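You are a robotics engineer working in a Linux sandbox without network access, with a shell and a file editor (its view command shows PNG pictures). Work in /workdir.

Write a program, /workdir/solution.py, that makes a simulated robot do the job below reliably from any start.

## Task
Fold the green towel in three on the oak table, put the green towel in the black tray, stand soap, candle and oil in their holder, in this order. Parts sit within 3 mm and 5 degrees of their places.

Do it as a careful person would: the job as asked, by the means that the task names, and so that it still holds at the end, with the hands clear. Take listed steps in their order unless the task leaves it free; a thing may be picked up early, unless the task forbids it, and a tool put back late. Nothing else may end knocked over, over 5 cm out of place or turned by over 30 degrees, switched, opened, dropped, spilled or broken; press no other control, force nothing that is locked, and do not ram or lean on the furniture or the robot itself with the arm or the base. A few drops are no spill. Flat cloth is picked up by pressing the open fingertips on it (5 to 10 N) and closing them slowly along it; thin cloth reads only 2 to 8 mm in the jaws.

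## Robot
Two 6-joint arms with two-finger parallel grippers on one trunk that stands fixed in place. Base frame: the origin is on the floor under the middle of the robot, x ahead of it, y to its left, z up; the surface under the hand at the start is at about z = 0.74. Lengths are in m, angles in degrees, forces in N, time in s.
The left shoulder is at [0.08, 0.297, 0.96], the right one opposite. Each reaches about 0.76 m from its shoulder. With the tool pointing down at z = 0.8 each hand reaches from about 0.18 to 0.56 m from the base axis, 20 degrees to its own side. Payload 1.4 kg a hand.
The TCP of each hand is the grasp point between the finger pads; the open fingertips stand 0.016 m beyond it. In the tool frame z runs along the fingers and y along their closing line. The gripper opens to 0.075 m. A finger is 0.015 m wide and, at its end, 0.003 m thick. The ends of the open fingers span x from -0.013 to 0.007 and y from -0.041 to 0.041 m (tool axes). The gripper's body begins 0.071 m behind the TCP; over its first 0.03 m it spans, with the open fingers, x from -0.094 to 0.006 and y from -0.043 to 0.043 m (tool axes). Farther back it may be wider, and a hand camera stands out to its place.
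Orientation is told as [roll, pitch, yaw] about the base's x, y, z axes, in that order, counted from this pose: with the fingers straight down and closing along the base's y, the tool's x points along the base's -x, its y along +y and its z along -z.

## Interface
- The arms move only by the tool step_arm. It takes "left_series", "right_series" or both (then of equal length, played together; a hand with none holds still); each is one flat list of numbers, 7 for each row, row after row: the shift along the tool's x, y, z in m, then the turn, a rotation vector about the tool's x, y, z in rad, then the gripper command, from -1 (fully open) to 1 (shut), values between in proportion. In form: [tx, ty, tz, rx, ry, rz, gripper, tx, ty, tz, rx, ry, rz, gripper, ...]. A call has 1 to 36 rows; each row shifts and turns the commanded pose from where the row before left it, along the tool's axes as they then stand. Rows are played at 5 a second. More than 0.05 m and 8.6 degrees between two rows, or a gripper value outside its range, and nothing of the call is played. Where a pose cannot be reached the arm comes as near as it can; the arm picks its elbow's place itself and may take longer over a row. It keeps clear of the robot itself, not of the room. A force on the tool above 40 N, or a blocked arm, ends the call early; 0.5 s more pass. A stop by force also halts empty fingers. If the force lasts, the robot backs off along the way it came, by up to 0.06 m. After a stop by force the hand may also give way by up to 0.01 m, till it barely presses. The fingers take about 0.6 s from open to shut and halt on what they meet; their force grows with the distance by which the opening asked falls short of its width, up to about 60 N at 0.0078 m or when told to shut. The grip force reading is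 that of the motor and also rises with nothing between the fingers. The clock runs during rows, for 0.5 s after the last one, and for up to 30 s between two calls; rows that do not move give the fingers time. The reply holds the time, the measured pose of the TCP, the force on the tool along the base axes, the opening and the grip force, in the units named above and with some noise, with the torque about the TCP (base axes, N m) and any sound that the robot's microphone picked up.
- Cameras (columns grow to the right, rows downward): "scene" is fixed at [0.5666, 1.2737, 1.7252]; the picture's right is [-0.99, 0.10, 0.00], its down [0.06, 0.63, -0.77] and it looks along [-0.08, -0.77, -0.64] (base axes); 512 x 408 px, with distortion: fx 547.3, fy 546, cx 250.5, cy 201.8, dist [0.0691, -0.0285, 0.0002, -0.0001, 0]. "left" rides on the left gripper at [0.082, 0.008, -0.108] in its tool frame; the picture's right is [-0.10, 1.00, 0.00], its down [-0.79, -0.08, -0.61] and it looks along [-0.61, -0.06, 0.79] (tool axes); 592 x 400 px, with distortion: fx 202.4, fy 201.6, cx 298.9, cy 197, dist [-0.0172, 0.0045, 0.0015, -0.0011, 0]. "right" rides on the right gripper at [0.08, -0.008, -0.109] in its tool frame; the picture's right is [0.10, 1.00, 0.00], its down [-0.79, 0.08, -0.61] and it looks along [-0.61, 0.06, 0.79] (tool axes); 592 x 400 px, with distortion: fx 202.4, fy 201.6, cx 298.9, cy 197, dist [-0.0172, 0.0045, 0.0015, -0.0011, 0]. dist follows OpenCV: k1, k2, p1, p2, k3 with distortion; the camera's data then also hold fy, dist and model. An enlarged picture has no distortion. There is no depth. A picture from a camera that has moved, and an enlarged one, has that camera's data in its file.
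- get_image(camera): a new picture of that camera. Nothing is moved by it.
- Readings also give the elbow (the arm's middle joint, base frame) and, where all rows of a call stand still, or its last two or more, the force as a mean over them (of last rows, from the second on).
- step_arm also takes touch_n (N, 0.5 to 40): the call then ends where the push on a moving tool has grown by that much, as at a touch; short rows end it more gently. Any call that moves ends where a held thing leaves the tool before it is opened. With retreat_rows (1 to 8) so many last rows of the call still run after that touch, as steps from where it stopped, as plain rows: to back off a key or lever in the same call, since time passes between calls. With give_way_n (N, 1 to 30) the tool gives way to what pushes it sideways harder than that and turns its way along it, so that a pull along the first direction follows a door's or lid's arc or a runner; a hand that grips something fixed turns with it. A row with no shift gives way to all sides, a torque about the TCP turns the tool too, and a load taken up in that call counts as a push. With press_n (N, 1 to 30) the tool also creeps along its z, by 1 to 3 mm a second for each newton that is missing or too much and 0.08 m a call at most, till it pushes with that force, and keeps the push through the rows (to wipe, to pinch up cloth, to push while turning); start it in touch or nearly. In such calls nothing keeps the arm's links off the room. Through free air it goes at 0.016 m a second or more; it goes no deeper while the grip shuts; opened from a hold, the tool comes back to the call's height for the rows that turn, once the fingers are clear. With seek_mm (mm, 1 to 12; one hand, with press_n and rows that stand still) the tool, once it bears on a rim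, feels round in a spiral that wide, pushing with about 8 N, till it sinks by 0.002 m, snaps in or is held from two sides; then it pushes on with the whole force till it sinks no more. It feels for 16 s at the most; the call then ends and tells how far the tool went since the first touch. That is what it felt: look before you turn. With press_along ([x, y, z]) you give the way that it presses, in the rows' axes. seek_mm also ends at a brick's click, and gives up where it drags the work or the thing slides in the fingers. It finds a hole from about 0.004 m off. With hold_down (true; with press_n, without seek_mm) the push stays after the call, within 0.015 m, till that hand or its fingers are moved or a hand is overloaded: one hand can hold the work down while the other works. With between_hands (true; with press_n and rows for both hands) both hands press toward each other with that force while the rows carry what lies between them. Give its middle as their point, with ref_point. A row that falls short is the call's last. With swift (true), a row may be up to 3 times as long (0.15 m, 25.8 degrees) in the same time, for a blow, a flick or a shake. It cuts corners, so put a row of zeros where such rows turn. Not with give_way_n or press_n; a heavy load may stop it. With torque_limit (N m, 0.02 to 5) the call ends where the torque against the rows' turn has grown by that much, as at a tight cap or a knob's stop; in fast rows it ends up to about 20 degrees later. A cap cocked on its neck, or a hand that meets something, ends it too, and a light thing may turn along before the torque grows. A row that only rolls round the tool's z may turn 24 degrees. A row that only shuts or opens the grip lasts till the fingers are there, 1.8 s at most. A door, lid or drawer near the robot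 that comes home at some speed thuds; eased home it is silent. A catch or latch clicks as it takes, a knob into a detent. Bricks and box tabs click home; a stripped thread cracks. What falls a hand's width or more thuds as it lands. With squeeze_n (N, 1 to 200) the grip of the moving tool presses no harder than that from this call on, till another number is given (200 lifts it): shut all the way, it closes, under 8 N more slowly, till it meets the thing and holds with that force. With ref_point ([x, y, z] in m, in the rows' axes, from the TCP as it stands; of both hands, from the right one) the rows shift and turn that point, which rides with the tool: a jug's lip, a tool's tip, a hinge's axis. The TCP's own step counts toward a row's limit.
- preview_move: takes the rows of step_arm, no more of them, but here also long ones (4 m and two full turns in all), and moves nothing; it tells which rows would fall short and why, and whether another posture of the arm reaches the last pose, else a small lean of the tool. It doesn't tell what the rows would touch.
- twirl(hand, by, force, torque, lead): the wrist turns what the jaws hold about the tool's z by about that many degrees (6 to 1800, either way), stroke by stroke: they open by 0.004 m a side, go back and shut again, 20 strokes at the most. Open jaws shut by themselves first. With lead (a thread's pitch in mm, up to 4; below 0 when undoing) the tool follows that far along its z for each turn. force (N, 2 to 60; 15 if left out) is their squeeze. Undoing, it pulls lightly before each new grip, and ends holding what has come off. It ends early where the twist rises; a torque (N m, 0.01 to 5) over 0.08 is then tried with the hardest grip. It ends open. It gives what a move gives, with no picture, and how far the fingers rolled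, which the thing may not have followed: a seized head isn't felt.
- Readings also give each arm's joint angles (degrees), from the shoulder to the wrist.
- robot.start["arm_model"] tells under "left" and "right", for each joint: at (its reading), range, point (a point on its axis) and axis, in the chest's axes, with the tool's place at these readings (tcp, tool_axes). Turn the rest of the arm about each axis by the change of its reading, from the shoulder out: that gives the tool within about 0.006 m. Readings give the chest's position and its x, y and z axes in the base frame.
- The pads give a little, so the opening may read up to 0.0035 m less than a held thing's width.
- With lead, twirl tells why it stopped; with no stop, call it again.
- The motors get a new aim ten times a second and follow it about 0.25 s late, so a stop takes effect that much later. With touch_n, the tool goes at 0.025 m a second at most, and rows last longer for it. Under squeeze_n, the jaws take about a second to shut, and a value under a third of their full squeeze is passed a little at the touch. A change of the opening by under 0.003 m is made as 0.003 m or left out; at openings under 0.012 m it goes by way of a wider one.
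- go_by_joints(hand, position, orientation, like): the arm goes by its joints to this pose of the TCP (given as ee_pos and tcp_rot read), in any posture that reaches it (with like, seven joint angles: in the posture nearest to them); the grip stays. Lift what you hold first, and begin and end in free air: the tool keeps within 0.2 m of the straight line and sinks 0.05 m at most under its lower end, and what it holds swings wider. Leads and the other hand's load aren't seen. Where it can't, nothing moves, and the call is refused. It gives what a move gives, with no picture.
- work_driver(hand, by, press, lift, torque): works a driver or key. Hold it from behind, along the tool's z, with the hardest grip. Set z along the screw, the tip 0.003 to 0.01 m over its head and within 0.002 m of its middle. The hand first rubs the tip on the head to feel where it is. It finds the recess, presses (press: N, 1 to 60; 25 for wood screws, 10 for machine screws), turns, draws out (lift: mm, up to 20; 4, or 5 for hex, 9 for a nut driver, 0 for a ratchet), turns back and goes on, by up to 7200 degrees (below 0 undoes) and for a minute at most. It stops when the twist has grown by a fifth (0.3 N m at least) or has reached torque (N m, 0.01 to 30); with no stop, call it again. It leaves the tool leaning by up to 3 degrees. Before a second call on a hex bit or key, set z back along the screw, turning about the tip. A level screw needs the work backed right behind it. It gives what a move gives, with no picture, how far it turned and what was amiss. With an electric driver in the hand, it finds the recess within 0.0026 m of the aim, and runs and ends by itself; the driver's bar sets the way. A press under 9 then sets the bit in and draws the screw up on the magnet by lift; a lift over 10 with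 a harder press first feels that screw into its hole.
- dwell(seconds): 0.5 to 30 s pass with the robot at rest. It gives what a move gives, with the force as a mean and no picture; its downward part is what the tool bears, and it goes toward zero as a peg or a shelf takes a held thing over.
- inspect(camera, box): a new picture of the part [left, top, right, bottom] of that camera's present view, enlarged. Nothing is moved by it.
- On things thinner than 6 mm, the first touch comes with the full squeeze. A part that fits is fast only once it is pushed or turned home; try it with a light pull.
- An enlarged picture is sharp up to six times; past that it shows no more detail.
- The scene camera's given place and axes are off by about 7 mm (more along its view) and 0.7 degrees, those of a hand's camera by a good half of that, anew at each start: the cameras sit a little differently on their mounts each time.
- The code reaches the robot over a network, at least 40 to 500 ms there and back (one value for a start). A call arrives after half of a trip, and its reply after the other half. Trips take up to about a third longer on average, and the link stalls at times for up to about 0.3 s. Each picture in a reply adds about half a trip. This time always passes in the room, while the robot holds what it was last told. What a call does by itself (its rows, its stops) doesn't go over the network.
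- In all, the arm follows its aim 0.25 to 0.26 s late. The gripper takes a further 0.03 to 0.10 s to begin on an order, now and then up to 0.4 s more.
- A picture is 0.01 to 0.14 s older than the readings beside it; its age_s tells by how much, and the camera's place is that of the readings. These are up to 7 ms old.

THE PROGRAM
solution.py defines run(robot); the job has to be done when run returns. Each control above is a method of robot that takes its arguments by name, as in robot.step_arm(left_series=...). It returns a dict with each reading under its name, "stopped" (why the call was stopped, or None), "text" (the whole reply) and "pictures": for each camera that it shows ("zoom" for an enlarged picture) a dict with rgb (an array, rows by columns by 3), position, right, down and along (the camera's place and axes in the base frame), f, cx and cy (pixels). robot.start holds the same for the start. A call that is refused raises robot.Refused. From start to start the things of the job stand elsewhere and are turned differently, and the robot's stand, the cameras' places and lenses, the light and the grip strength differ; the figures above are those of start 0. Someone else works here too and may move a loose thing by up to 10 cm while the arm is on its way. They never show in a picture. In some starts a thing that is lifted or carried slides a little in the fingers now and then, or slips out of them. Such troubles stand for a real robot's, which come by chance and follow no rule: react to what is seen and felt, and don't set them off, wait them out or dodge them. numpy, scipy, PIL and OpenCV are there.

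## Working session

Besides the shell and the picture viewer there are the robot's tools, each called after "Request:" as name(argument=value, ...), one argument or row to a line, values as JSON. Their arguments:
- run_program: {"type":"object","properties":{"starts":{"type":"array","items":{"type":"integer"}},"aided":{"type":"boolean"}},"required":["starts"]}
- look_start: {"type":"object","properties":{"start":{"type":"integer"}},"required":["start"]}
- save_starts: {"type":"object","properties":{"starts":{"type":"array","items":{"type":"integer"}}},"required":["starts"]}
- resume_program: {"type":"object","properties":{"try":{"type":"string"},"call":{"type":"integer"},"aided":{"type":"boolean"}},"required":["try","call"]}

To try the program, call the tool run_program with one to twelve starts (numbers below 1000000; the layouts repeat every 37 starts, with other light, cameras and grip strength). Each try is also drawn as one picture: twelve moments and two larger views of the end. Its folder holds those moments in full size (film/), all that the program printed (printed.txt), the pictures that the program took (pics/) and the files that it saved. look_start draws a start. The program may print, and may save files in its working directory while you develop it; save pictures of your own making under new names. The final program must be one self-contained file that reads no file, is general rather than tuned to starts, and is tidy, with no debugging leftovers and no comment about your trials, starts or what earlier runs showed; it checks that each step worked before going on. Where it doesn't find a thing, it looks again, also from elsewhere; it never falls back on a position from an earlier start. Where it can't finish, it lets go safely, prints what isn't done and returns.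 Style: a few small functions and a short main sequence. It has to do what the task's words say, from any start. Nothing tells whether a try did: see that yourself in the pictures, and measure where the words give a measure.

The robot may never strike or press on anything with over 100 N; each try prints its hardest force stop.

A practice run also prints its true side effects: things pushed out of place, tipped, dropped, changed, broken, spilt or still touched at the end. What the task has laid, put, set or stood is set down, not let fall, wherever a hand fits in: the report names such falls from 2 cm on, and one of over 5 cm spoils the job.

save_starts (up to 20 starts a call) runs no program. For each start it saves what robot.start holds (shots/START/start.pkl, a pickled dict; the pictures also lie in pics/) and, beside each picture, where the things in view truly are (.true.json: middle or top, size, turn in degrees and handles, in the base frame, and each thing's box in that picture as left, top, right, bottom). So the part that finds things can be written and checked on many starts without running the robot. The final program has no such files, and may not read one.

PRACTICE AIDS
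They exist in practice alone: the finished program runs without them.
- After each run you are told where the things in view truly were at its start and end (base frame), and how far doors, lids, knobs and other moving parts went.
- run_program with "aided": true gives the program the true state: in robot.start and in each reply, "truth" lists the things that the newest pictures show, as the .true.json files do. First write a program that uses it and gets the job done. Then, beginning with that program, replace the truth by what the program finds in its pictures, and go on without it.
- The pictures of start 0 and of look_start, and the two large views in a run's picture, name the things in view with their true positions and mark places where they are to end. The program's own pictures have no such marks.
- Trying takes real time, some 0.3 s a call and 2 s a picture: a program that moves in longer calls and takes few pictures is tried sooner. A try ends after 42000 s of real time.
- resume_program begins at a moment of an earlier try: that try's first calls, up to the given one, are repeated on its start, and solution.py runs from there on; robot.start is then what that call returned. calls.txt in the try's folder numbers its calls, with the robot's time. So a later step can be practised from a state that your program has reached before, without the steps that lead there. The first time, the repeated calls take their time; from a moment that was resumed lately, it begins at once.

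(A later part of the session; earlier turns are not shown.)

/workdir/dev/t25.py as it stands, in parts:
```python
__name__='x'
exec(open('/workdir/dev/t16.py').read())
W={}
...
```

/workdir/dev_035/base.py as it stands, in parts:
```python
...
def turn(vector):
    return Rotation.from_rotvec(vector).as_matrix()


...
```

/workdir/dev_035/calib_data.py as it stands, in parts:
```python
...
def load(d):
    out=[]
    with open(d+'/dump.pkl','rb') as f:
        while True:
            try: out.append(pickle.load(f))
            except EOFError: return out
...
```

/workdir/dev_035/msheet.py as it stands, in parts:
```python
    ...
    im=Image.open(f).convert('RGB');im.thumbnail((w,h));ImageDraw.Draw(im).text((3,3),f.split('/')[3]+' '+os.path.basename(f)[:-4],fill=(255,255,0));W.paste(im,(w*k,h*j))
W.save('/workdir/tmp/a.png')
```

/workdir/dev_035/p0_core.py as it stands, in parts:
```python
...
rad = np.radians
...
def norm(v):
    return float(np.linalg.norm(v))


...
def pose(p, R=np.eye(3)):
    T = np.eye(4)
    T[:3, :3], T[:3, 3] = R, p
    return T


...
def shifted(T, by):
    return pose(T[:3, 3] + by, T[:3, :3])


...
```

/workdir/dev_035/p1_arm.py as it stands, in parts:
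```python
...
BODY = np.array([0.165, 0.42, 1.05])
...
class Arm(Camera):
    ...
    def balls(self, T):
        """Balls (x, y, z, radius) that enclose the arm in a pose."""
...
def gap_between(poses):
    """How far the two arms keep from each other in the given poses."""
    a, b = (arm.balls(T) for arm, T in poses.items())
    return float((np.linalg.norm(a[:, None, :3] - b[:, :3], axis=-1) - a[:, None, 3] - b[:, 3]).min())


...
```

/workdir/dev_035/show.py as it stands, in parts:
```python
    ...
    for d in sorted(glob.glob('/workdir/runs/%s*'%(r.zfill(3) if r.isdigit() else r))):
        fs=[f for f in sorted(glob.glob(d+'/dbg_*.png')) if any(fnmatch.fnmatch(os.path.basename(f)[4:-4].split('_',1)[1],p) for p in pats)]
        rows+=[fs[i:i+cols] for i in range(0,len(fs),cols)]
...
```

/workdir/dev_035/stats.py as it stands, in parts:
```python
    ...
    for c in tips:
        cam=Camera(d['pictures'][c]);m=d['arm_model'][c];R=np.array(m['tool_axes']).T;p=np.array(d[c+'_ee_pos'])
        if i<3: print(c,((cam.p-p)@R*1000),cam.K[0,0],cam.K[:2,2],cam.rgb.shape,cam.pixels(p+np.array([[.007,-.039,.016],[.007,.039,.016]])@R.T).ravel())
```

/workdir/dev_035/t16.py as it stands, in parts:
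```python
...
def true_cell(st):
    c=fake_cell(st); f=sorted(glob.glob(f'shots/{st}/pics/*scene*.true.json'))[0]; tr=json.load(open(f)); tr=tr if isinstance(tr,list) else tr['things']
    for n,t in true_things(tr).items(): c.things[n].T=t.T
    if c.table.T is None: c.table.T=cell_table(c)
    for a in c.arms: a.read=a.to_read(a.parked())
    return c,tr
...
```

Request:
run_program(
  starts=[3,10,12,15,16,19,24,26,28,29,30,36],
  aided=true,
)

```text
start 3: the program ran to its end; ended at 247 s after 125 calls; force stops 0; side effects: none; picture: runs/036_start3/film.png
truly, at the start (base frame, m): green towel middle [0.495, 0.007, 0.765], its own corners [[0.396, 0.096, 0.749], [0.494, 0.068, 0.743], [0.59, -0.105, 0.757], [0.513, 0.061, 0.745]], 22% lying open; oak table top [0.585, -0.03, 0.74], turned 90.0 degrees; guest tray top [0.56, -0.461, 0.745], turned -98.0 degrees; stone holder middle [0.607, 0.215, 0.755], turned 162.0 degrees; guest soap middle [0.36, 0.471, 0.77], turned -100.0 degrees; votive candle middle [0.47, 0.422, 0.767], turned 140.0 degrees; bath oil middle [0.326, 0.18, 0.782], turned 167.0 degrees
truly, at the end (base frame, m): green towel middle [0.561, -0.428, 0.76], its own corners [[0.71, -0.491, 0.756], [0.42, -0.494, 0.756], [0.428, -0.345, 0.765], [0.715, -0.385, 0.748]], 31% lying open; oak table top [0.585, -0.03, 0.74], turned 90.0 degrees; guest tray top [0.56, -0.461, 0.745], turned -98.0 degrees; stone holder middle [0.607, 0.215, 0.755], turned 162.0 degrees; guest soap middle [0.36, 0.471, 0.77], turned -100.0 degrees; votive candle middle [0.47, 0.422, 0.767], turned 140.0 degrees; bath oil middle [0.326, 0.18, 0.782], turned 167.0 degrees; black tray middle [0.56, -0.461, 0.751], turned -98.0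 degrees

start 10: the program ran to its end; ended at 200 s after 114 calls; force stops 0; side effects: guest towel is still touched; picture: runs/036_start10/film.png
truly, at the start (base frame, m): green towel middle [0.401, -0.114, 0.768], its own corners [[0.36, 0.003, 0.743], [0.426, -0.079, 0.743], [0.443, -0.258, 0.744], [0.422, -0.063, 0.743]], 20% lying open; oak table top [0.535, -0.08, 0.74], turned 90.0 degrees; guest tray top [0.49, -0.521, 0.745], turned -82.0 degrees; stone holder middle [0.521, 0.131, 0.755], turned 88.0 degrees; guest soap middle [0.563, 0.296, 0.77], turned -6.0 degrees; votive candle middle [0.375, 0.419, 0.767], turned -61.0 degrees; bath oil middle [0.279, 0.32, 0.782], turned -113.0 degrees
truly, at the end (base frame, m): green towel middle [0.532, -0.133, 0.825], its own corners [[0.532, -0.283, 0.773], [0.537, 0.015, 0.775], [0.423, 0.018, 0.743], [0.418, -0.28, 0.743]], 31% lying open; oak table top [0.535, -0.08, 0.74], turned 90.0 degrees; stone holder middle [0.521, 0.131, 0.755], turned 88.0 degrees; guest soap middle [0.563, 0.296, 0.77], turned -6.0 degrees; votive candle middle [0.375, 0.419, 0.767], turned -61.0 degrees; bath oil middle [0.279, 0.32, 0.782], turned -113.0 degrees; black tray middle [0.49, -0.521, 0.751], turned -82.0 degrees

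start 12: the program ran to its end; ended at 234 s after 124 calls; force stops 0; side effects: none; picture: runs/036_start12/film.png
truly, at the start (base frame, m): green towel middle [0.524, -0.047, 0.769], its own corners [[0.459, 0.063, 0.743], [0.543, -0.007, 0.743], [0.587, -0.179, 0.743], [0.603, -0.001, 0.744]], 19% lying open; oak table top [0.535, -0.08, 0.74], turned 90.0 degrees; guest tray top [0.466, -0.406, 0.745], turned -83.0 degrees; stone holder middle [0.476, 0.332, 0.755], turned -138.0 degrees; guest soap middle [0.291, 0.345, 0.77], turned 80.0 degrees; votive candle middle [0.333, 0.243, 0.767], turned -171.0 degrees; bath oil middle [0.349, 0.348, 0.782], turned 150.0 degrees
truly, at the end (base frame, m): green towel middle [0.452, -0.388, 0.757], its own corners [[0.595, -0.412, 0.77], [0.327, -0.47, 0.768], [0.306, -0.341, 0.76], [0.592, -0.28, 0.764]], 32% lying open; oak table top [0.535, -0.08, 0.74], turned 90.0 degrees; guest tray top [0.466, -0.406, 0.745], turned -83.0 degrees; stone holder middle [0.476, 0.332, 0.755], turned -138.0 degrees; guest soap middle [0.291, 0.345, 0.77], turned 80.0 degrees; votive candle middle [0.333, 0.243, 0.767], turned -171.0 degrees; bath oil middle [0.349, 0.348, 0.782], turned 150.0 degrees; black tray middle [0.466, -0.406, 0.751], turned -83.0 degrees

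start 15: the program ran to its end; ended at 224 s after 122 calls; force stops 0; side effects: none; picture: runs/036_start15/film.png
truly, at the start (base frame, m): green towel middle [0.486, 0.015, 0.765], its own corners [[0.394, 0.092, 0.747], [0.473, 0.072, 0.743], [0.604, -0.083, 0.746], [0.472, 0.066, 0.748]], 20% lying open; oak table top [0.585, -0.03, 0.74], turned 90.0 degrees; guest tray top [0.518, -0.371, 0.745], turned -89.0 degrees; stone holder middle [0.476, 0.241, 0.755], turned -175.0 degrees; guest soap middle [0.312, 0.435, 0.77], turned 80.0 degrees; votive candle middle [0.431, 0.357, 0.767], turned 164.0 degrees; bath oil middle [0.523, 0.363, 0.782], turned -167.0 degrees
truly, at the end (base frame, m): green towel middle [0.514, -0.381, 0.755], its own corners [[0.374, -0.328, 0.768], [0.651, -0.316, 0.762], [0.668, -0.462, 0.757], [0.374, -0.455, 0.774]], 33% lying open; oak table top [0.585, -0.03, 0.74], turned 90.0 degrees; guest tray top [0.518, -0.371, 0.745], turned -89.0 degrees; stone holder middle [0.476, 0.241, 0.755], turned -175.0 degrees; guest soap middle [0.312, 0.435, 0.77], turned 80.0 degrees; votive candle middle [0.431, 0.357, 0.767], turned 164.0 degrees; bath oil middle [0.523, 0.363, 0.782], turned -167.0 degrees; black tray middle [0.518, -0.371, 0.751], turned -89.0 degrees

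start 16: the program ran to its end; ended at 240 s after 121 calls; force stops 0; side effects: none; picture: runs/036_start16/film.png
truly, at the start (base frame, m): green towel middle [0.402, -0.013, 0.768], its own corners [[0.291, 0.049, 0.747], [0.392, 0.048, 0.742], [0.529, -0.086, 0.743], [0.395, 0.051, 0.764]], 18% lying open; guest tray top [0.415, -0.427, 0.745], turned -93.0 degrees; stone holder middle [0.621, 0.27, 0.755], turned 11.0 degrees; guest soap middle [0.254, 0.446, 0.77], turned -29.0 degrees; votive candle middle [0.433, 0.455, 0.767], turned -173.0 degrees; bath oil middle [0.279, 0.336, 0.782], turned -2.0 degrees
truly, at the end (base frame, m): green towel middle [0.404, -0.402, 0.758], its own corners [[0.547, -0.467, 0.755], [0.275, -0.451, 0.764], [0.269, -0.328, 0.756], [0.563, -0.33, 0.759]], 32% lying open; oak table top [0.485, -0.03, 0.74], turned 90.0 degrees; guest tray top [0.415, -0.427, 0.745], turned -93.0 degrees; stone holder middle [0.621, 0.27, 0.755], turned 11.0 degrees; guest soap middle [0.254, 0.446, 0.77], turned -29.0 degrees; votive candle middle [0.433, 0.455, 0.767], turned -173.0 degrees; bath oil middle [0.279, 0.336, 0.782], turned -2.0 degrees; black tray middle [0.415, -0.427, 0.751], turned -93.0 degrees

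start 19: the program ran to its end; ended at 223 s after 123 calls; force stops 0; side effects: none; picture: runs/036_start19/film.png
truly, at the start (base frame, m): green towel middle [0.542, 0.024, 0.771], its own corners [[0.433, 0.098, 0.744], [0.535, 0.091, 0.743], [0.67, -0.049, 0.743], [0.543, 0.086, 0.761]], 18% lying open; oak table top [0.535, 0.02, 0.74], turned 90.0 degrees; guest tray top [0.411, -0.373, 0.745], turned -69.0 degrees; stone holder middle [0.498, 0.36, 0.755], turned 26.0 degrees; guest soap middle [0.306, 0.487, 0.77], turned 32.0 degrees; votive candle middle [0.403, 0.526, 0.767], turned 161.0 degrees; bath oil middle [0.297, 0.278, 0.782], turned 68.0 degrees
truly, at the end (base frame, m): green towel middle [0.411, -0.381, 0.756], its own corners [[0.265, -0.371, 0.766], [0.522, -0.267, 0.753], [0.583, -0.416, 0.755], [0.303, -0.499, 0.766]], 35% lying open; oak table top [0.535, 0.02, 0.74], turned 90.0 degrees; guest tray top [0.411, -0.373, 0.745], turned -69.0 degrees; stone holder middle [0.498, 0.36, 0.755], turned 26.0 degrees; guest soap middle [0.306, 0.487, 0.77], turned 32.0 degrees; votive candle middle [0.403, 0.526, 0.767], turned 161.0 degrees; bath oil middle [0.297, 0.278, 0.782], turned 68.0 degrees; black tray middle [0.411, -0.373, 0.751], turned -69.0 degrees

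start 24: the program ran to its end; ended at 108 s after 61 calls; force stops 0; side effects: guest towel is still touched; picture: runs/036_start24/film.png
truly, at the start (base frame, m): green towel middle [0.46, 0.047, 0.766], its own corners [[0.345, 0.109, 0.748], [0.44, 0.112, 0.743], [0.586, -0.03, 0.743], [0.456, 0.113, 0.747]], 20% lying open; oak table top [0.485, 0.07, 0.74], turned 90.0 degrees; guest tray top [0.352, -0.344, 0.745], turned -95.0 degrees; stone holder middle [0.45, 0.545, 0.755], turned 66.0 degrees; guest soap middle [0.367, 0.377, 0.77], turned -162.0 degrees; votive candle middle [0.289, 0.521, 0.767], turned 123.0 degrees; bath oil middle [0.2, 0.476, 0.782], turned 176.0 degrees; black tray middle [0.352, -0.344, 0.751], turned -95.0 degrees
truly, at the end (base frame, m): green towel middle [0.53, -0.147, 0.771], its own corners [[0.357, -0.091, 0.831], [0.544, 0.073, 0.836], [0.757, -0.303, 0.748], [0.49, -0.41, 0.748]], 79% lying open; oak table top [0.485, 0.07, 0.74], turned 90.0 degrees; stone holder middle [0.45, 0.545, 0.755], turned 66.0 degrees; guest soap middle [0.367, 0.377, 0.77], turned -162.0 degrees; votive candle middle [0.289, 0.521, 0.767], turned 123.0 degrees; bath oil middle [0.2, 0.476, 0.782], turned 176.0 degrees; black tray middle [0.352, -0.344, 0.751], turned -95.0 degrees

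start 26: the program ran to its end; ended at 79 s after 42 calls; force stops 0; side effects: guest towel is still touched; picture: runs/036_start26/film.png
truly, at the start (base frame, m): green towel middle [0.476, -0.023, 0.763], its own corners [[0.377, 0.067, 0.749], [0.475, 0.031, 0.744], [0.567, -0.144, 0.743], [0.505, 0.032, 0.743]], 25% lying open; oak table top [0.485, -0.03, 0.74], turned 90.0 degrees; guest tray top [0.454, -0.39, 0.745], turned -109.0 degrees; stone holder middle [0.53, 0.456, 0.755], turned 40.0 degrees; guest soap middle [0.304, 0.257, 0.77], turned 95.0 degrees; votive candle middle [0.456, 0.267, 0.767], turned 12.0 degrees; bath oil middle [0.391, 0.318, 0.782], turned 170.0 degrees; black pebble middle [0.309, 0.831, 0.748], turned -93.0 degrees
truly, at the end (base frame, m): green towel middle [0.507, -0.424, 0.878], its own corners [[0.543, -0.255, 0.779], [0.548, -0.47, 0.748], [0.498, -0.479, 1.139], [0.564, -0.423, 0.877]], 13% lying open; oak table top [0.485, -0.03, 0.74], turned 90.0 degrees; guest tray top [0.454, -0.39, 0.745], turned -109.0 degrees; stone holder middle [0.53, 0.456, 0.755], turned 40.0 degrees; guest soap middle [0.304, 0.257, 0.77], turned 95.0 degrees; votive candle middle [0.456, 0.267, 0.767], turned 12.0 degrees; bath oil middle [0.391, 0.318, 0.782], turned 170.0 degrees; black tray middle [0.454, -0.39, 0.751], turned -109.0 degrees

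start 28: the program ran to its end; ended at 131 s after 69 calls; force stops 0; side effects: guest towel is still touched; picture: runs/036_start28/film.png
truly, at the start (base frame, m): green towel middle [0.514, -0.077, 0.768], its own corners [[0.439, 0.024, 0.748], [0.53, -0.015, 0.743], [0.614, -0.188, 0.743], [0.525, -0.015, 0.761]], 18% lying open; guest tray top [0.5, -0.436, 0.745], turned -100.0 degrees; stone holder middle [0.47, 0.228, 0.755], turned 43.0 degrees; guest soap middle [0.278, 0.403, 0.77], turned -136.0 degrees; votive candle middle [0.387, 0.372, 0.767], turned -126.0 degrees; bath oil middle [0.314, 0.278, 0.782], turned 146.0 degrees; black tray middle [0.5, -0.436, 0.751], turned -100.0 degrees
truly, at the end (base frame, m): green towel middle [0.588, -0.196, 0.752], its own corners [[0.503, -0.007, 0.743], [0.521, -0.069, 0.743], [0.765, -0.38, 0.743], [0.523, -0.444, 0.748]], 60% lying open; oak table top [0.535, -0.08, 0.74], turned 90.0 degrees; guest tray top [0.5, -0.436, 0.745], turned -100.0 degrees; stone holder middle [0.47, 0.228, 0.755], turned 43.0 degrees; guest soap middle [0.278, 0.403, 0.77], turned -136.0 degrees; votive candle middle [0.387, 0.372, 0.767], turned -126.0 degrees; bath oil middle [0.314, 0.278, 0.782], turned 146.0 degrees; black tray middle [0.5, -0.436, 0.751], turned -100.0 degrees

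start 29: the program ran to its end; ended at 180 s after 114 calls; force stops 0; side effects: guest towel is still touched; picture: runs/036_start29/film.png
truly, at the start (base frame, m): green towel middle [0.433, 0.174, 0.769], its own corners [[0.34, 0.258, 0.748], [0.43, 0.236, 0.743], [0.551, 0.085, 0.743], [0.46, 0.244, 0.743]], 18% lying open; oak table top [0.485, 0.17, 0.74], turned 90.0 degrees; guest tray top [0.375, -0.187, 0.745], turned -68.0 degrees; stone holder middle [0.33, 0.415, 0.755], turned -9.0 degrees; guest soap middle [0.407, 0.639, 0.77], turned -24.0 degrees; votive candle middle [0.483, 0.529, 0.767], turned 58.0 degrees; bath oil middle [0.52, 0.645, 0.782], turned 152.0 degrees; black tray middle [0.375, -0.187, 0.751], turned -68.0 degrees
truly, at the end (base frame, m): green towel middle [0.527, 0.159, 0.828], its own corners [[0.534, 0.014, 0.774], [0.526, 0.308, 0.777], [0.407, 0.301, 0.743], [0.422, 0.004, 0.746]], 31% lying open; oak table top [0.485, 0.17, 0.74], turned 90.0 degrees; guest tray top [0.375, -0.187, 0.745], turned -68.0 degrees; stone holder middle [0.33, 0.415, 0.755], turned -9.0 degrees; guest soap middle [0.407, 0.639, 0.77], turned -24.0 degrees; votive candle middle [0.483, 0.529, 0.767], turned 58.0 degrees; bath oil middle [0.52, 0.645, 0.782], turned 152.0 degrees; black tray middle [0.375, -0.187, 0.751], turned -68.0 degrees

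start 30: the program ran to its end; ended at 211 s after 117 calls; force stops 0; side effects: guest towel is still touched; picture: runs/036_start30/film.png
truly, at the start (base frame, m): green towel middle [0.492, -0.033, 0.766], its own corners [[0.388, 0.033, 0.751], [0.486, 0.029, 0.743], [0.62, -0.109, 0.743], [0.486, 0.037, 0.743]], 18% lying open; oak table top [0.535, -0.08, 0.74], turned 90.0 degrees; guest tray top [0.413, -0.448, 0.745], turned -85.0 degrees; stone holder middle [0.613, 0.168, 0.755], turned -73.0 degrees; guest soap middle [0.315, 0.2, 0.77], turned -63.0 degrees; votive candle middle [0.312, 0.361, 0.767], turned 130.0 degrees; bath oil middle [0.517, 0.342, 0.782], turned -99.0 degrees; black pebble middle [0.359, 0.781, 0.748], turned -93.0 degrees; red pebble middle [0.445, 0.789, 0.749], turned -95.0 degrees
truly, at the end (base frame, m): green towel middle [0.412, -0.429, 0.759], its own corners [[0.562, -0.446, 0.756], [0.309, -0.491, 0.797], [0.277, -0.37, 0.785], [0.562, -0.346, 0.758]], 32% lying open; oak table top [0.535, -0.08, 0.74], turned 90.0 degrees; guest tray top [0.413, -0.448, 0.745], turned -85.0 degrees; stone holder middle [0.613, 0.168, 0.755], turned -73.0 degrees; guest soap middle [0.315, 0.2, 0.77], turned -63.0 degrees; votive candle middle [0.312, 0.361, 0.767], turned 130.0 degrees; bath oil middle [0.517, 0.342, 0.782], turned -99.0 degrees; black tray middle [0.413, -0.448, 0.751], turned -85.0 degrees

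start 36: the program ran to its end; ended at 223 s after 134 calls; force stops 0; side effects: none; picture: runs/036_start36/film.png
truly, at the start (base frame, m): green towel middle [0.54, 0.005, 0.768], its own corners [[0.471, 0.111, 0.746], [0.547, 0.068, 0.743], [0.608, -0.124, 0.744], [0.574, 0.048, 0.743]], 19% lying open; oak table top [0.535, 0.02, 0.74], turned 90.0 degrees; guest tray top [0.506, -0.349, 0.745], turned -85.0 degrees; stone holder middle [0.546, 0.203, 0.755], turned 82.0 degrees; guest soap middle [0.393, 0.326, 0.77], turned 94.0 degrees; votive candle middle [0.452, 0.396, 0.767], turned 136.0 degrees; bath oil middle [0.634, 0.384, 0.782], turned -65.0 degrees; black pebble middle [0.359, 0.881, 0.748], turned -93.0 degrees; red pebble middle [0.445, 0.889, 0.749], turned -95.0 degrees; black tray middle [0.506, -0.349, 0.751], turned -85.0 degrees
truly, at the end (base frame, m): green towel middle [0.488, -0.33, 0.756], its own corners [[0.643, -0.351, 0.769], [0.367, -0.418, 0.771], [0.339, -0.295, 0.785], [0.614, -0.213, 0.759]], 34% lying open; oak table top [0.535, 0.02, 0.74], turned 90.0 degrees; guest tray top [0.506, -0.349, 0.745], turned -85.0 degrees; stone holder middle [0.546, 0.203, 0.755], turned 82.0 degrees; guest soap middle [0.393, 0.326, 0.77], turned 94.0 degrees; votive candle middle [0.452, 0.396, 0.767], turned 136.0 degrees; bath oil middle [0.634, 0.384, 0.782], turned -65.0 degrees; black tray middle [0.506, -0.349, 0.751], turned -85.0 degrees
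```

```bash
cd /workdir; for d in runs/036_*; do echo == $d; grep -E '^(VARIANT|HANG|STRIPE|PEG|FIRST|PACK|TRAY|FAILED|END [0-9])|short by|force on|left the tool' $d/log.txt | sed -E 's/^  #[0-9]+ t=[0-9/]+//; s/out of reach, approached as far as the arm can//' | cut -c1-330; done
```

```text
== runs/036_start10
VARIANT 30 70
HANG [[190, 139, 56], [212, -143, 57], [176, 132, 471], [162, -145, 474]]
STRIPE [0.224 0.   ] 1 [ 0.142 -0.146  0.138 -0.152] [[218, 137, 3], [31, 130, 3], [10, -148, 6], [224, -159, 3]]
PEG [4.2, 3.8] 0.24 tilt [22, 8] l:c2@73 r:c3@78
HANG [[-15, 155, 68], [14, -139, 53], [-13, 147, 244], [-15, -142, 193]]
FIRST 0.3 [0.097 0.005] [[104, 155, 3], [96, -142, 3], [212, 149, 79], [207, -141, 35]]
HANG [[-12, 156, 65], [4, -140, 53], [-5, 153, 203], [-4, -144, 192]]
FIRST 0.3 [0.097 0.007] [[106, 157, 3], [93, -140, 3], [216, 151, 35], [208, -146, 35]]
HANG [[-14, 157, 64], [4, -140, 54], [-6, 155, 204], [-12, -142, 193]]
FIRST 0.296 [0.097 0.005] [[103, 156, 3], [97, -142, 3], [217, 153, 35], [210, -145, 33]]
FAILED go the towel's end does not lie down flat ['go', 'fold_towel', 'lay_first_layer']
== runs/036_start12
VARIANT 45 70
HANG [[180, 138, 50], [151, -141, 56], [172, 150, 472], [162, -141, 476]]
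STRIPE [0.225 0.   ] 0 [ 0.148 -0.142  0.146 -0.144] [[24, 148, 3], [5, -138, 3], [220, 144, 3], [216, -149, 3]]
PEG [4.8, 4.8] 0.24 tilt [9, 8] l:c2@69 r:c3@69
HANG [[-9, 149, 60], [1, -145, 55], [1, 151, 202], [-3, -143, 198]]
FIRST 0.294 [0.08  0.001] [[79, 151, 3], [72, -144, 3], [200, 151, 33], [197, -143, 31]]
PACK [0.297 0.162] 0.97 ([[148, 0, 3], [-148, 0, 3], [-151, 131, 8], [144, 134, 9]], 0.34, 0.779)
 R16 [0.499 0.067 0.766] w21.9 F[-3 -2  4] {'press_n': 9, 'press_along': [0.5443508642047541, 0.10074645222571907, 0.8327858602326701]} stopped in row 11 (right hand): the held thing left the tool; the commanded pose is now the measured one  
END 11.1 left
TRAY [0.328 0.164] 0.86 0.001 ([[146, 0, 20], [-146, 0, 24], [153, 131, 28], [-122, 130, 30]], 0.32, 0.777) [-20. -12.]
== runs/036_start15
VARIANT 10 70
HANG [[184, 150, 67], [182, -142, 56], [152, 124, 461], [168, -148, 475]]
STRIPE [0.214 0.   ] 3 [ 0.154 -0.142  0.15  -0.146] [[203, 151, 3], [-3, -151, 3], [-43, 137, 6], [216, -145, 3]]
PEG [3.5, 3.9] 0.246 tilt [9, 8] l:c2@72 r:c3@63
HANG [[-10, 156, 61], [14, -140, 54], [-8, 149, 200], [-2, -144, 195]]
FIRST 0.286 [0.089 0.001] [[87, 154, 3], [89, -143, 3], [195, 147, 39], [209, -145, 37]]
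PACK [0.303 0.159] 0.96 ([[149, 0, 3], [-149, 0, 3], [150, 130, 8], [-143, 125, 9]], 0.34, 0.772)
END 11.0 right
TRAY [0.314 0.19 ] 0.85 0.011 ([[73, 0, 17], [-73, 0, 22], [-94, 277, 28], [33, 291, 34]], 0.33, 0.775) [10. -4.]
== runs/036_start16
VARIANT 30 90
HANG [[164, 138, 57], [189, -152, 61], [175, 135, 475], [163, -146, 483]]
STRIPE [0.22 0.  ] 0 [ 0.136 -0.158  0.134 -0.158] [[26, 129, 3], [-37, -143, 3], [219, 143, 3], [207, -149, 3]]
 L16 [0.461 0.049 0.76 ] w5.5 F[0 0 2] R16 [ 0.452 -0.2    0.758] w6.2 F[-1  0  3] {'press_n': 7, 'press_along': [0.16105324378560915, -0.0012584254153326989, 0.9869449169186734]} stopped in row 13 (right hand): the held thing left the tool; the commanded pose is now the measured one  
PEG [3.5, 3.9] 0.242 tilt [10, 8] l:c2@83 r:c3@56
HANG [[13, 148, 56], [9, -147, 64], [10, 145, 200], [-2, -144, 203]]
FIRST 0.294 [ 0.086 -0.005] [[83, 148, 3], [86, -147, 9], [208, 146, 35], [204, -146, 38]]
PACK [0.302 0.162] 0.98 ([[162, 0, 3], [-162, 0, 8], [107, 119, 8], [-109, 120, 9]], 0.33, 0.779)
END 10.9 left
TRAY [0.338 0.179] 0.76 0.008 ([[155, 0, 15], [-155, 0, 16], [108, 130, 19], [-95, 107, 24]], 0.32, 0.788) [-24. -12.]
== runs/036_start19
VARIANT 45 90
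HANG [[167, 147, 59], [206, -141, 66], [167, 142, 470], [160, -146, 477]]
STRIPE [0.228 0.   ] -1 [ 0.148 -0.15   0.148 -0.144] [[223, 147, 3], [1, 142, 3], [281, -121, 3], [-5, -139, 4]]
PEG [5.0, 5.0] 0.242 tilt [8, 8] l:c2@64 r:c3@124
HANG [[0, 146, 54], [47, -145, 63], [-4, 145, 197], [10, -148, 200]]
FIRST 0.298 [0.075 0.001] [[77, 153, 3], [75, -143, 3], [200, 150, 37], [199, -144, 34]]
PACK [0.302 0.165] 0.98 ([[148, 0, 3], [-148, 0, 3], [-144, 131, 8], [149, 135, 9]], 0.34, 0.779)
END 11.5 right
TRAY [0.311 0.186] 0.89 0.006 ([[81, 0, 13], [-81, 0, 15], [82, 277, 26], [-51, 291, 26]], 0.35, 0.775) [ 7. -3.]
== runs/036_start24
VARIANT 10 90
 R16 [ 0.526 -0.003  0.76 ] w9.3 F[0 0 1] {'press_n': 7, 'press_along': [0.4667449072034043, -0.0020451719258646464, 0.884389625036092]} stopped in row 12 (right hand): the held thing left the tool; the commanded pose is now the measured one  
 L16 [0.543 0.044 0.874] w4.0 F[ 0 -1  0] R16 [ 0.372 -0.078  0.866] w4.0 F[5 4 0]   ['left hand : row 11 (row 11: the arm would meet the other arm; short by 0.01 m and 5.0 degrees)'] [[21.7, 51.1, 0.0, 58.6, 52.5, 84.6, 83.1], [34.6, 31.1, 0.0, 90.2, 52.7, 81.6, -25.1]]
FAILED go a hand did not get where it was sent ['go', 'fold_towel', 'spread_out', 'line_up', 'carry', 'move']
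== runs/036_start26
VARIANT 30 90
 L2 [0.359 0.043 1.096] w0.0 F[-1 -1  0] R2 [ 0.485 -0.45   1.144] w4.3 F[ 0  0 -1]  stopped in row 2 (left hand): the held thing left the tool; the commanded pose is now the measured one  
FAILED go a move was stopped: stopped in row 2 (left hand): the held thing left the tool; the commanded pose is now the measured one ['go', 'fold_towel', 'spread_out', 'take_short_edge', 'lay_flap', 'stretch', 'part', 'move']
== runs/036_start28
VARIANT 45 110
FAILED go no second corner of the towel lies open ['go', 'fold_towel', 'spread_out', 'take_short_edge', 'flap_tip']
== runs/036_start29
VARIANT 10 110
HANG [[155, 144, 52], [182, -147, 54], [162, 149, 472], [160, -140, 475]]
STRIPE [0.224 0.   ] 0 [ 0.146 -0.148  0.146 -0.148] [[216, 149, 3], [-30, -137, 3], [11, 150, 4], [216, -145, 3]]
PEG [3.7, 3.7] 0.244 tilt [8, 22] l:c2@69 r:c3@65
HANG [[11, 142, 53], [32, -152, 65], [-4, 150, 198], [0, -144, 198]]
FIRST 0.295 [ 0.1   -0.011] [[87, 142, 3], [112, -152, 6], [204, 154, 39], [222, -138, 29]]
HANG [[13, 140, 48], [43, -153, 62], [2, 149, 192], [8, -146, 195]]
FIRST 0.296 [ 0.1   -0.008] [[92, 145, 3], [105, -151, 6], [210, 152, 38], [220, -141, 30]]
HANG [[12, 146, 48], [48, -147, 57], [1, 152, 192], [9, -144, 191]]
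FIRST 0.298 [ 0.096 -0.009] [[88, 142, 3], [101, -155, 6], [207, 148, 37], [214, -146, 34]]
FAILED go the towel's end does not lie down flat ['go', 'fold_towel', 'lay_first_layer']
== runs/036_start3
VARIANT 10 70
HANG [[196, 148, 58], [181, -147, 54], [177, 138, 475], [161, -144, 479]]
STRIPE [0.222 0.   ] -1 [ 0.136 -0.156  0.134 -0.156] [[33, 129, 3], [-37, -142, 3], [222, 148, 3], [210, -147, 3]]
PEG [3.7, 3.9] 0.24 tilt [14, 8] l:c2@81 r:c3@58
HANG [[6, 149, 54], [22, -145, 60], [-3, 147, 234], [-7, -141, 199]]
FIRST 0.296 [0.085 0.001] [[81, 152, 3], [89, -146, 9], [214, 147, 71], [210, -140, 34]]
PACK [0.301 0.166] 0.97 ([[162, 0, 3], [-162, 0, 9], [-113, 117, 9], [99, 132, 13]], 0.34, 0.78)
END 10.6 left
TRAY [0.34  0.152] 0.79 0.005 ([[53, 0, 8], [-53, 0, 16], [-70, 290, 16], [79, 289, 25]], 0.31, 0.782) [-33.  -4.]
== runs/036_start30
VARIANT 30 110
HANG [[152, 141, 52], [169, -149, 54], [163, 132, 468], [152, -139, 477]]
STRIPE [0.224 0.   ] 1 [ 0.148 -0.148  0.146 -0.15 ] [[214, 146, 3], [2, -145, 3], [-33, 142, 5], [222, -148, 3]]
PEG [3.7, 5.0] 0.246 tilt [18, 8] l:c2@73 r:c3@69
HANG [[4, 149, 57], [14, -148, 58], [-2, 148, 201], [-10, -145, 200]]
FIRST 0.288 [0.078 0.005] [[77, 154, 3], [80, -144, 3], [195, 152, 38], [199, -141, 37]]
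PACK [0.306 0.163] 0.98 ([[149, 0, 3], [-149, 0, 3], [-148, 133, 8], [147, 130, 9]], 0.34, 0.779)
END 10.9 left
 R4 [ 0.292 -0.455  0.784] w40.3 F[ 1 -1 -2]   ["right hand : row 1 (row 1: the arm would meet the robot's body; short by 0.028 m and 0.0 degrees)"] [[-62.1, 24.0, 0.0, 153.3, -24.5, 45.3, 29.2]]
FAILED go a hand did not get where it was sent ['go', 'lay_in_tray', 'let_go', 'move']
== runs/036_start36
VARIANT 45 110
HANG [[150, 146, 57], [186, -140, 50], [160, 144, 471], [163, -140, 476]]
STRIPE [0.225 0.   ] 1 [ 0.152 -0.146  0.148 -0.148] [[218, 146, 3], [-17, -138, 3], [0, 139, 5], [225, -145, 3]]
PEG [3.9, 3.9] 0.246 tilt [12, 8] l:c2@69 r:c3@68
HANG [[4, 146, 54], [14, -151, 55], [-36, 132, 236], [-1, -143, 196]]
FIRST 0.29 [0.09  0.001] [[96, 151, 3], [93, -146, 4], [208, 152, 40], [214, -143, 39]]
HANG [[7, 146, 51], [16, -150, 53], [1, 146, 194], [1, -148, 195]]
FIRST 0.292 [0.085 0.004] [[89, 154, 3], [88, -144, 4], [205, 155, 42], [211, -141, 38]]
PACK [0.302 0.163] 0.98 ([[149, 0, 3], [-149, 0, 4], [150, 132, 9], [-146, 134, 9]], 0.34, 0.78)
END 10.1 left
TRAY [0.313 0.187] 0.74 0.016 ([[71, 0, 19], [-71, 0, 29], [-79, 284, 31], [47, 286, 45]], 0.34, 0.785) [-20. -16.]
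```

```bash
cd /workdir; cat > dev/grid.py <<'E'
import sys,glob,os,fnmatch
from PIL import Image, ImageDraw
# usage: grid.py run starts|all 'tags' w cols  -> tmp/a.png ; all pictures in one flow
run=sys.argv[1].zfill(3);st=sys.argv[2];pats=sys.argv[3].split(',');w=int(sys.argv[4]);cols=int(sys.argv[5])
ds=sorted(glob.glob('/workdir/runs/%s_*'%run)) if st=='all' else [d for s in st.split(',') for d in glob.glob('/workdir/runs/%s_start%s'%(run,s))]
fs=[f for d in ds for f in sorted(glob.glob(d+'/dbg_*.png')) if any(fnmatch.fnmatch(os.path.basename(f)[4:-4].split('_',1)[1],p) for p in pats)]
h=int(w*0.8);W=Image.new('RGB',(w*min(cols,len(fs)),h*-(-len(fs)//cols)))
for k,f in enumerate(fs):
    im=Image.open(f).convert('RGB');s=min(w/im.width,h/im.height);im=im.resize((int(im.width*s),int(im.height*s)),Image.LANCZOS);ImageDraw.Draw(im).text((3,3),f.split('/')[3][4:].replace('start','s')+' '+os.path.basename(f)[4:-4],fill=(255,255,0));W.paste(im,(w*(k%cols),h*(k//cols)))
W.save('/workdir/tmp/a.png');print(W.size)
E
python dev/grid.py 36 3,12,15,16,19,36 'packside,over,side' 250 6
```

```text
(1500, 600)
```

View /workdir/tmp/a.png

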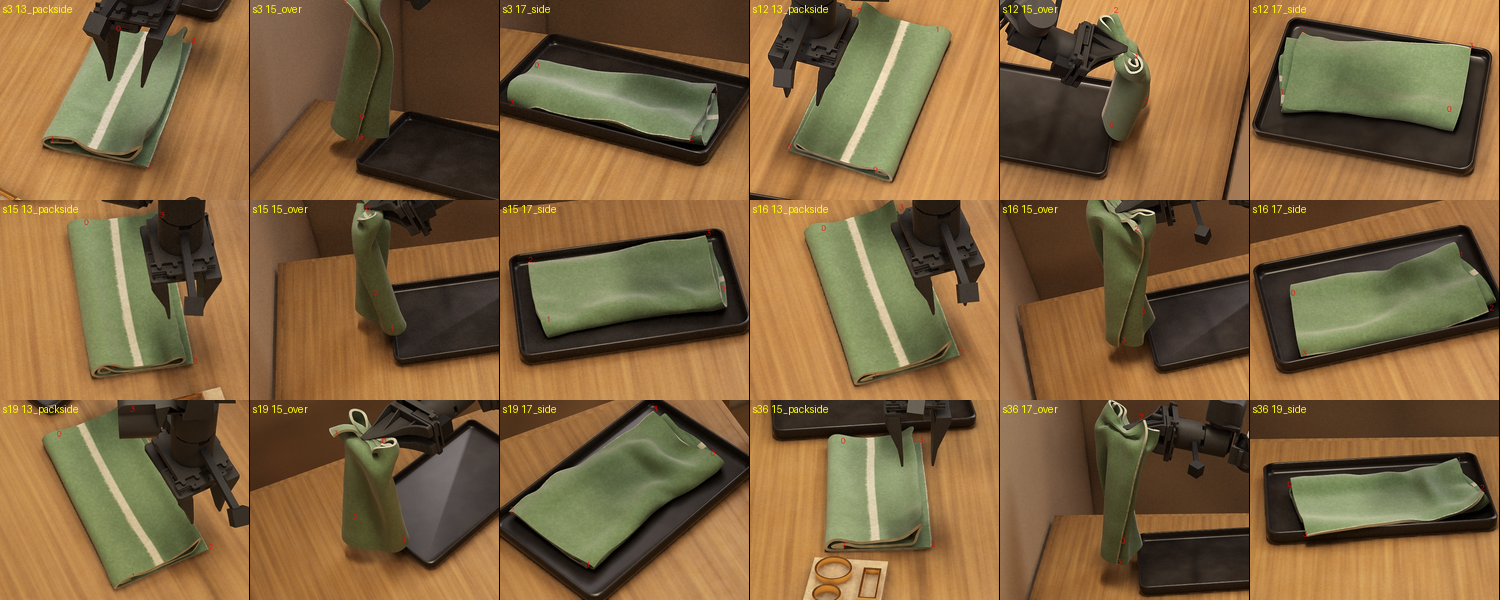

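```bash
cd /workdir; python dev/grid.py 36 24,26,28 'heap,trail,close,diag,flaps' 215 7; for s in 24 26 28; do echo == $s; grep -E '^(P |S |END|FLAP|SLIDE)' runs/036_start$s/log.txt; done; grep -E '^  #' runs/036_start26/log.txt | tail -8 | cut -c1-130;  grep -E '^  #' runs/036_start24/log.txt | tail -4 | cut -c1-130
```

```text
(1505, 516)
== 24
SLIDE left [0.449 0.049] [0.39 0.06] 0.026
P r 0 5.0 t 28 w -15 r:c2@31
END [0.47 0.06] -141 0.31 [ 1 -4  0]
P l 0 4.2 t 0 w -45 l:c1@34 r:c2@30
S 430 l:c1@31 r:c2@31
FLAP 0.262
P r 0 4.0 t 0 w 30 l:c1@38 r:c0@27
S 240 l:c1@32 r:c0@27
== 26
SLIDE right [ 0.473 -0.02 ] [0.39 0.06] 0.024
P r 0 4.4 t 12 w 0 r:c2@36
END [0.39 0.05] -115 0.32 [-4 -3 -4]
P l 0 2.8 t 0 w -45 l:c0@61 r:c2@35
== 28
SLIDE right [ 0.501 -0.08 ] [0.39 0.03] 0.037
P r 0 0.0 t 0 w 0 
P r 1 6.5 t 0 w 0 r:c2@39
END [0.46 0.03] -121 0.28 [ 0 -3  1]
P l 0 0.0 t 4 w -45 r:c2@40
P l 1 6.0 t 0 w -30 l:c1@60 r:c2@40
S 492 l:c1@123 r:c2@37
FLAP 0.103
  #35 t=72/322 L2 [ 0.376 -0.026  1.103] w2.6 F[ 3 -3  2] R2 [ 0.472 -0.382  1.139] w4.3 F[-1  0 -1]    
  #36 t=73/327 L2 [ 0.374 -0.016  1.101] w2.6 F[ 2 -2  3] R2 [ 0.474 -0.392  1.139] w4.3 F[-3  1 -4]    
  #37 t=74/332 L2 [ 0.372 -0.006  1.099] w2.6 F[ 2 -2  2] R2 [ 0.476 -0.402  1.14 ] w4.3 F[-5  1 -4]    
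  #38 t=75/337 L2 [0.369 0.004 1.099] w2.6 F[ 2 -3  2] R2 [ 0.478 -0.411  1.14 ] w4.3 F[-3  1 -3]    
  #39 t=76/342 L2 [0.367 0.013 1.099] w2.6 F[ 3 -2  3] R2 [ 0.481 -0.421  1.141] w4.3 F[-5  2 -6]    
  #40 t=77/348 L2 [0.364 0.023 1.097] w2.6 F[ 3 -2  2] R2 [ 0.481 -0.431  1.143] w4.3 F[-1  2  0]    
  #41 t=78/353 L2 [0.362 0.031 1.098] w2.6 F[-2  1 -3] R2 [ 0.484 -0.44   1.143] w4.3 F[-3  1 -4]    
  #42 t=79/361 L2 [0.359 0.043 1.096] w0.0 F[-1 -1  0] R2 [ 0.485 -0.45   1.144] w4.3 F[ 0  0 -1]  stopped in row 2 (left hand): t
  #56 t=102/476 R16 [ 0.347 -0.037  0.76 ] w4.0 F[2 0 9] {'press_n': 7, 'press_along': [0.0018838163177714573, -0.0009109360415740
  #57 t=104/487 R5 [ 0.349 -0.037  0.776] w4.0 F[-2 -1  1]    
  #59 t=105/493 L2 [0.576 0.028 0.79 ] w4.0 F[ 4 -1  0] R2 [ 0.349 -0.037  0.776] w4.0 F[ 0 -1  0]    
  #61 t=108/512 L16 [0.543 0.044 0.874] w4.0 F[ 0 -1  0] R16 [ 0.372 -0.078  0.866] w4.0 F[5 4 0]   ['left hand out of reach, appr
```

View /workdir/tmp/a.png

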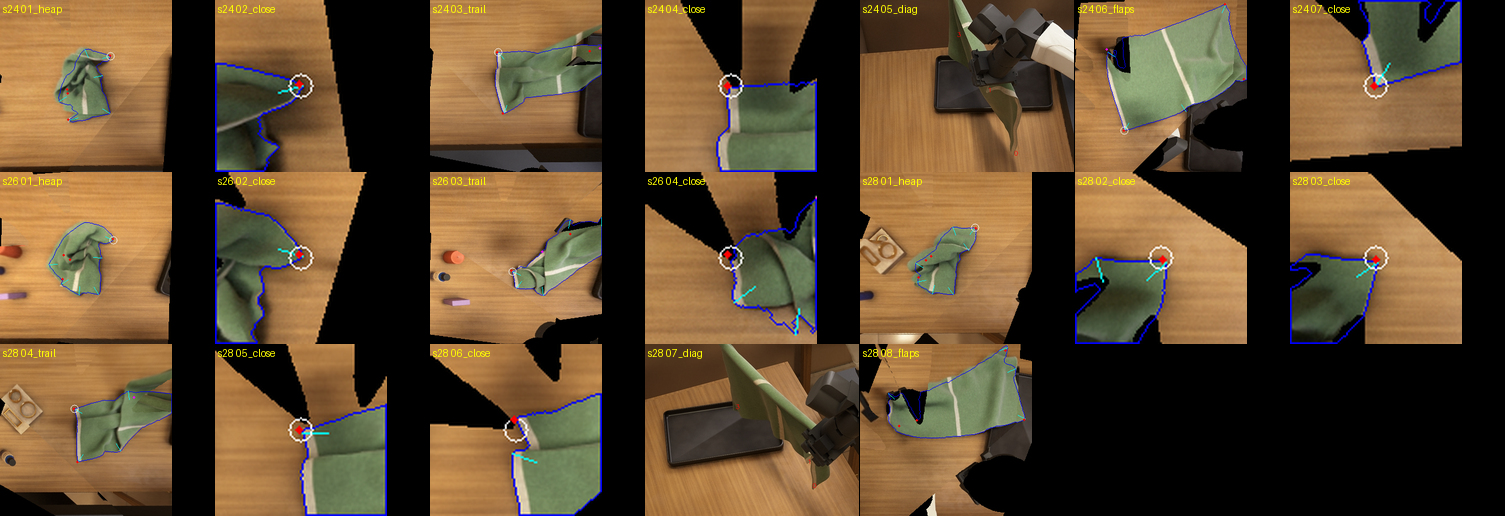

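```bash
cd /workdir; grep -h "would meet" runs/0[23]*/log.txt | grep -o "would meet the [a-z' ]*\|\[\[.*\]\]" | paste - - | sort | uniq | cut -c1-150 > tmp/meet.txt; cat > dev/t27.py <<'E'
__name__='x'
exec(open('/workdir/dev/t16.py').read())
import inspect,pickle
C,tr=true_cell(24)
st=pickle.load(open('/workdir/shots/24/start.pkl','rb'))
def fk(name,q):
    m=st['arm_model'][name]; J=m['joints'] if 'joints' in m else m
    T=pose(m['tcp'],np.array(m['tool_axes']).T)
    for j,a in list(zip(J,q))[::-1]:
        T=pose(j['point'])@pose(0,turn(rad(a-j['at'])*np.array(j['axis'])))@pose(-np.array(j['point']))@T
    return shifted(T,[0,0,0.96])
for l in open('/workdir/tmp/meet.txt'):
    if '[[' not in l: continue
    q=eval(l[l.index('[['):])
    if len(q)==2:
        P={C.left:fk('left',q[0]),C.right:fk('right',q[1])}
        a,b=(arm.balls(T) for arm,T in P.items()); D=np.linalg.norm(a[:,None,:3]-b[:,:3],axis=-1)-a[:,None,3]-b[:,3]
        print(l[:28],round(gap_between(P),3),np.unravel_index(D.argmin(),D.shape),[T[:3,3].round(2) for T in P.values()])
    else:
        T=fk('right',q[0]); h=C.right.balls(T)[10:]; print(l[:28],q,T[:3,3].round(2),(np.linalg.norm(np.maximum(np.abs(h[:,:3])-BODY,0),axis=1)-h[:,3]).round(3))
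E
python dev/t27.py
```

```text
Traceback (most recent call last):
  File "/workdir/dev/t27.py", line 20, in <module>
    T=fk('right',q[0]); h=C.right.balls(T)[10:]; print(l[:28],q,T[:3,3].round(2),(np.linalg.norm(np.maximum(np.abs(h[:,:3])-BODY,0),axis=1)-h[:,3]).round(3))
  File "/workdir/dev/t27.py", line 10, in fk
    T=pose(j['point'])@pose(0,turn(rad(a-j['at'])*np.array(j['axis'])))@pose(-np.array(j['point']))@T
           ~^^^^^^^^^
TypeError: string indices must be integers, not 'str'
```

```bash
cd /workdir; python - <<'E'
s=open('dev/t27.py').read()
s=s.replace("J=m['joints'] if 'joints' in m else m","J=[dict(point=p,at=a,axis=x) for p,a,x in zip(m['point'],m['at'],m['axis'])]")
open('dev/t27.py','w').write(s)
E
python dev/t27.py
```

```text
[[-62.1, 24.0, 0.0, 153.3, - [[-62.1, 24.0, 0.0, 153.3, -24.5, 45.3, 29.2]] [ 0.29 -0.46  0.78] [0.091 0.041 0.037 0.06  0.106 0.012 0.012]Traceback (most recent call last):
  File "/workdir/dev/t27.py", line 14, in <module>
    q=eval(l[l.index('[['):])
  File "<string>", line 1
    [[18.0, 59.0, 0.0, 59.6, 54.1, 84.0, 86.7], [39.1, 41.9, 0.0, 93.0, 39.8, 82.6, 27.2]]	would meet the other arm
                                                                                          	^^^^^
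SyntaxError: invalid syntax
```

```bash
cd /workdir; grep -h "would meet" runs/0[23]*/log.txt | sed -E 's/.*would meet the (.{9}).*(\[\[.*\]\]).*/\1 \2/' | grep '\[\[' | sort | uniq > tmp/meet.txt; python dev/t27.py
```

```text
other arm [[18.0, 59.0, 0.0, 0.014 (np.int64(16), np.int64(10)) [array([0.53, 0.08, 0.8 ]), array([ 0.34, -0.02,  0.79])]
other arm [[21.7, 51.1, 0.0, 0.012 (np.int64(16), np.int64(10)) [array([0.54, 0.04, 0.87]), array([ 0.37, -0.08,  0.87])]
other arm [[24.8, 26.3, 0.0, [[24.8, 26.3, 0.0, 77.5, 68.8, 91.6, -14.3]] [ 0.41 -0.16  0.95] [0.276 0.222 0.204 0.201 0.219 0.187 0.148]
other arm [[25.4, 33.6, 0.0, [[25.4, 33.6, 0.0, 50.9, 72.8, 94.0, -75.1]] [ 0.52 -0.14  1.04] [0.331 0.276 0.26  0.298 0.332 0.312 0.321]
other arm [[44.9, 38.8, 0.0, [[44.9, 38.8, 0.0, 51.2, 51.6, 98.8, -58.1]] [0.5  0.05 1.03] [0.263 0.216 0.215 0.266 0.308 0.263 0.277]
other arm [[53.0, 31.3, 0.0, [[53.0, 31.3, 0.0, 87.1, 65.4, 98.8, -109.9]] [ 0.35 -0.02  0.89] [0.125 0.089 0.077 0.139 0.164 0.188 0.237]
other arm [[53.1, 31.5, 0.0, [[53.1, 31.5, 0.0, 87.0, 65.4, 98.8, -109.9]] [ 0.35 -0.02  0.89] [0.124 0.088 0.077 0.138 0.164 0.188 0.237]
other arm [[53.4, 27.0, 0.0, [[53.4, 27.0, 0.0, 91.5, 54.5, 97.3, -113.1]] [0.37 0.01 0.9 ] [0.12  0.085 0.079 0.146 0.175 0.188 0.239]
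other arm [[55.1, 45.1, 0.0, [[55.1, 45.1, 0.0, 48.9, 71.1, 86.9, -27.1]] [0.34 0.09 0.95] [0.171 0.135 0.111 0.133 0.154 0.143 0.138]
robot's b [[-62.1, 24.0, 0.0 [[-62.1, 24.0, 0.0, 153.3, -24.5, 45.3, 29.2]] [ 0.29 -0.46  0.78] [0.091 0.041 0.037 0.06  0.106 0.012 0.012]
```

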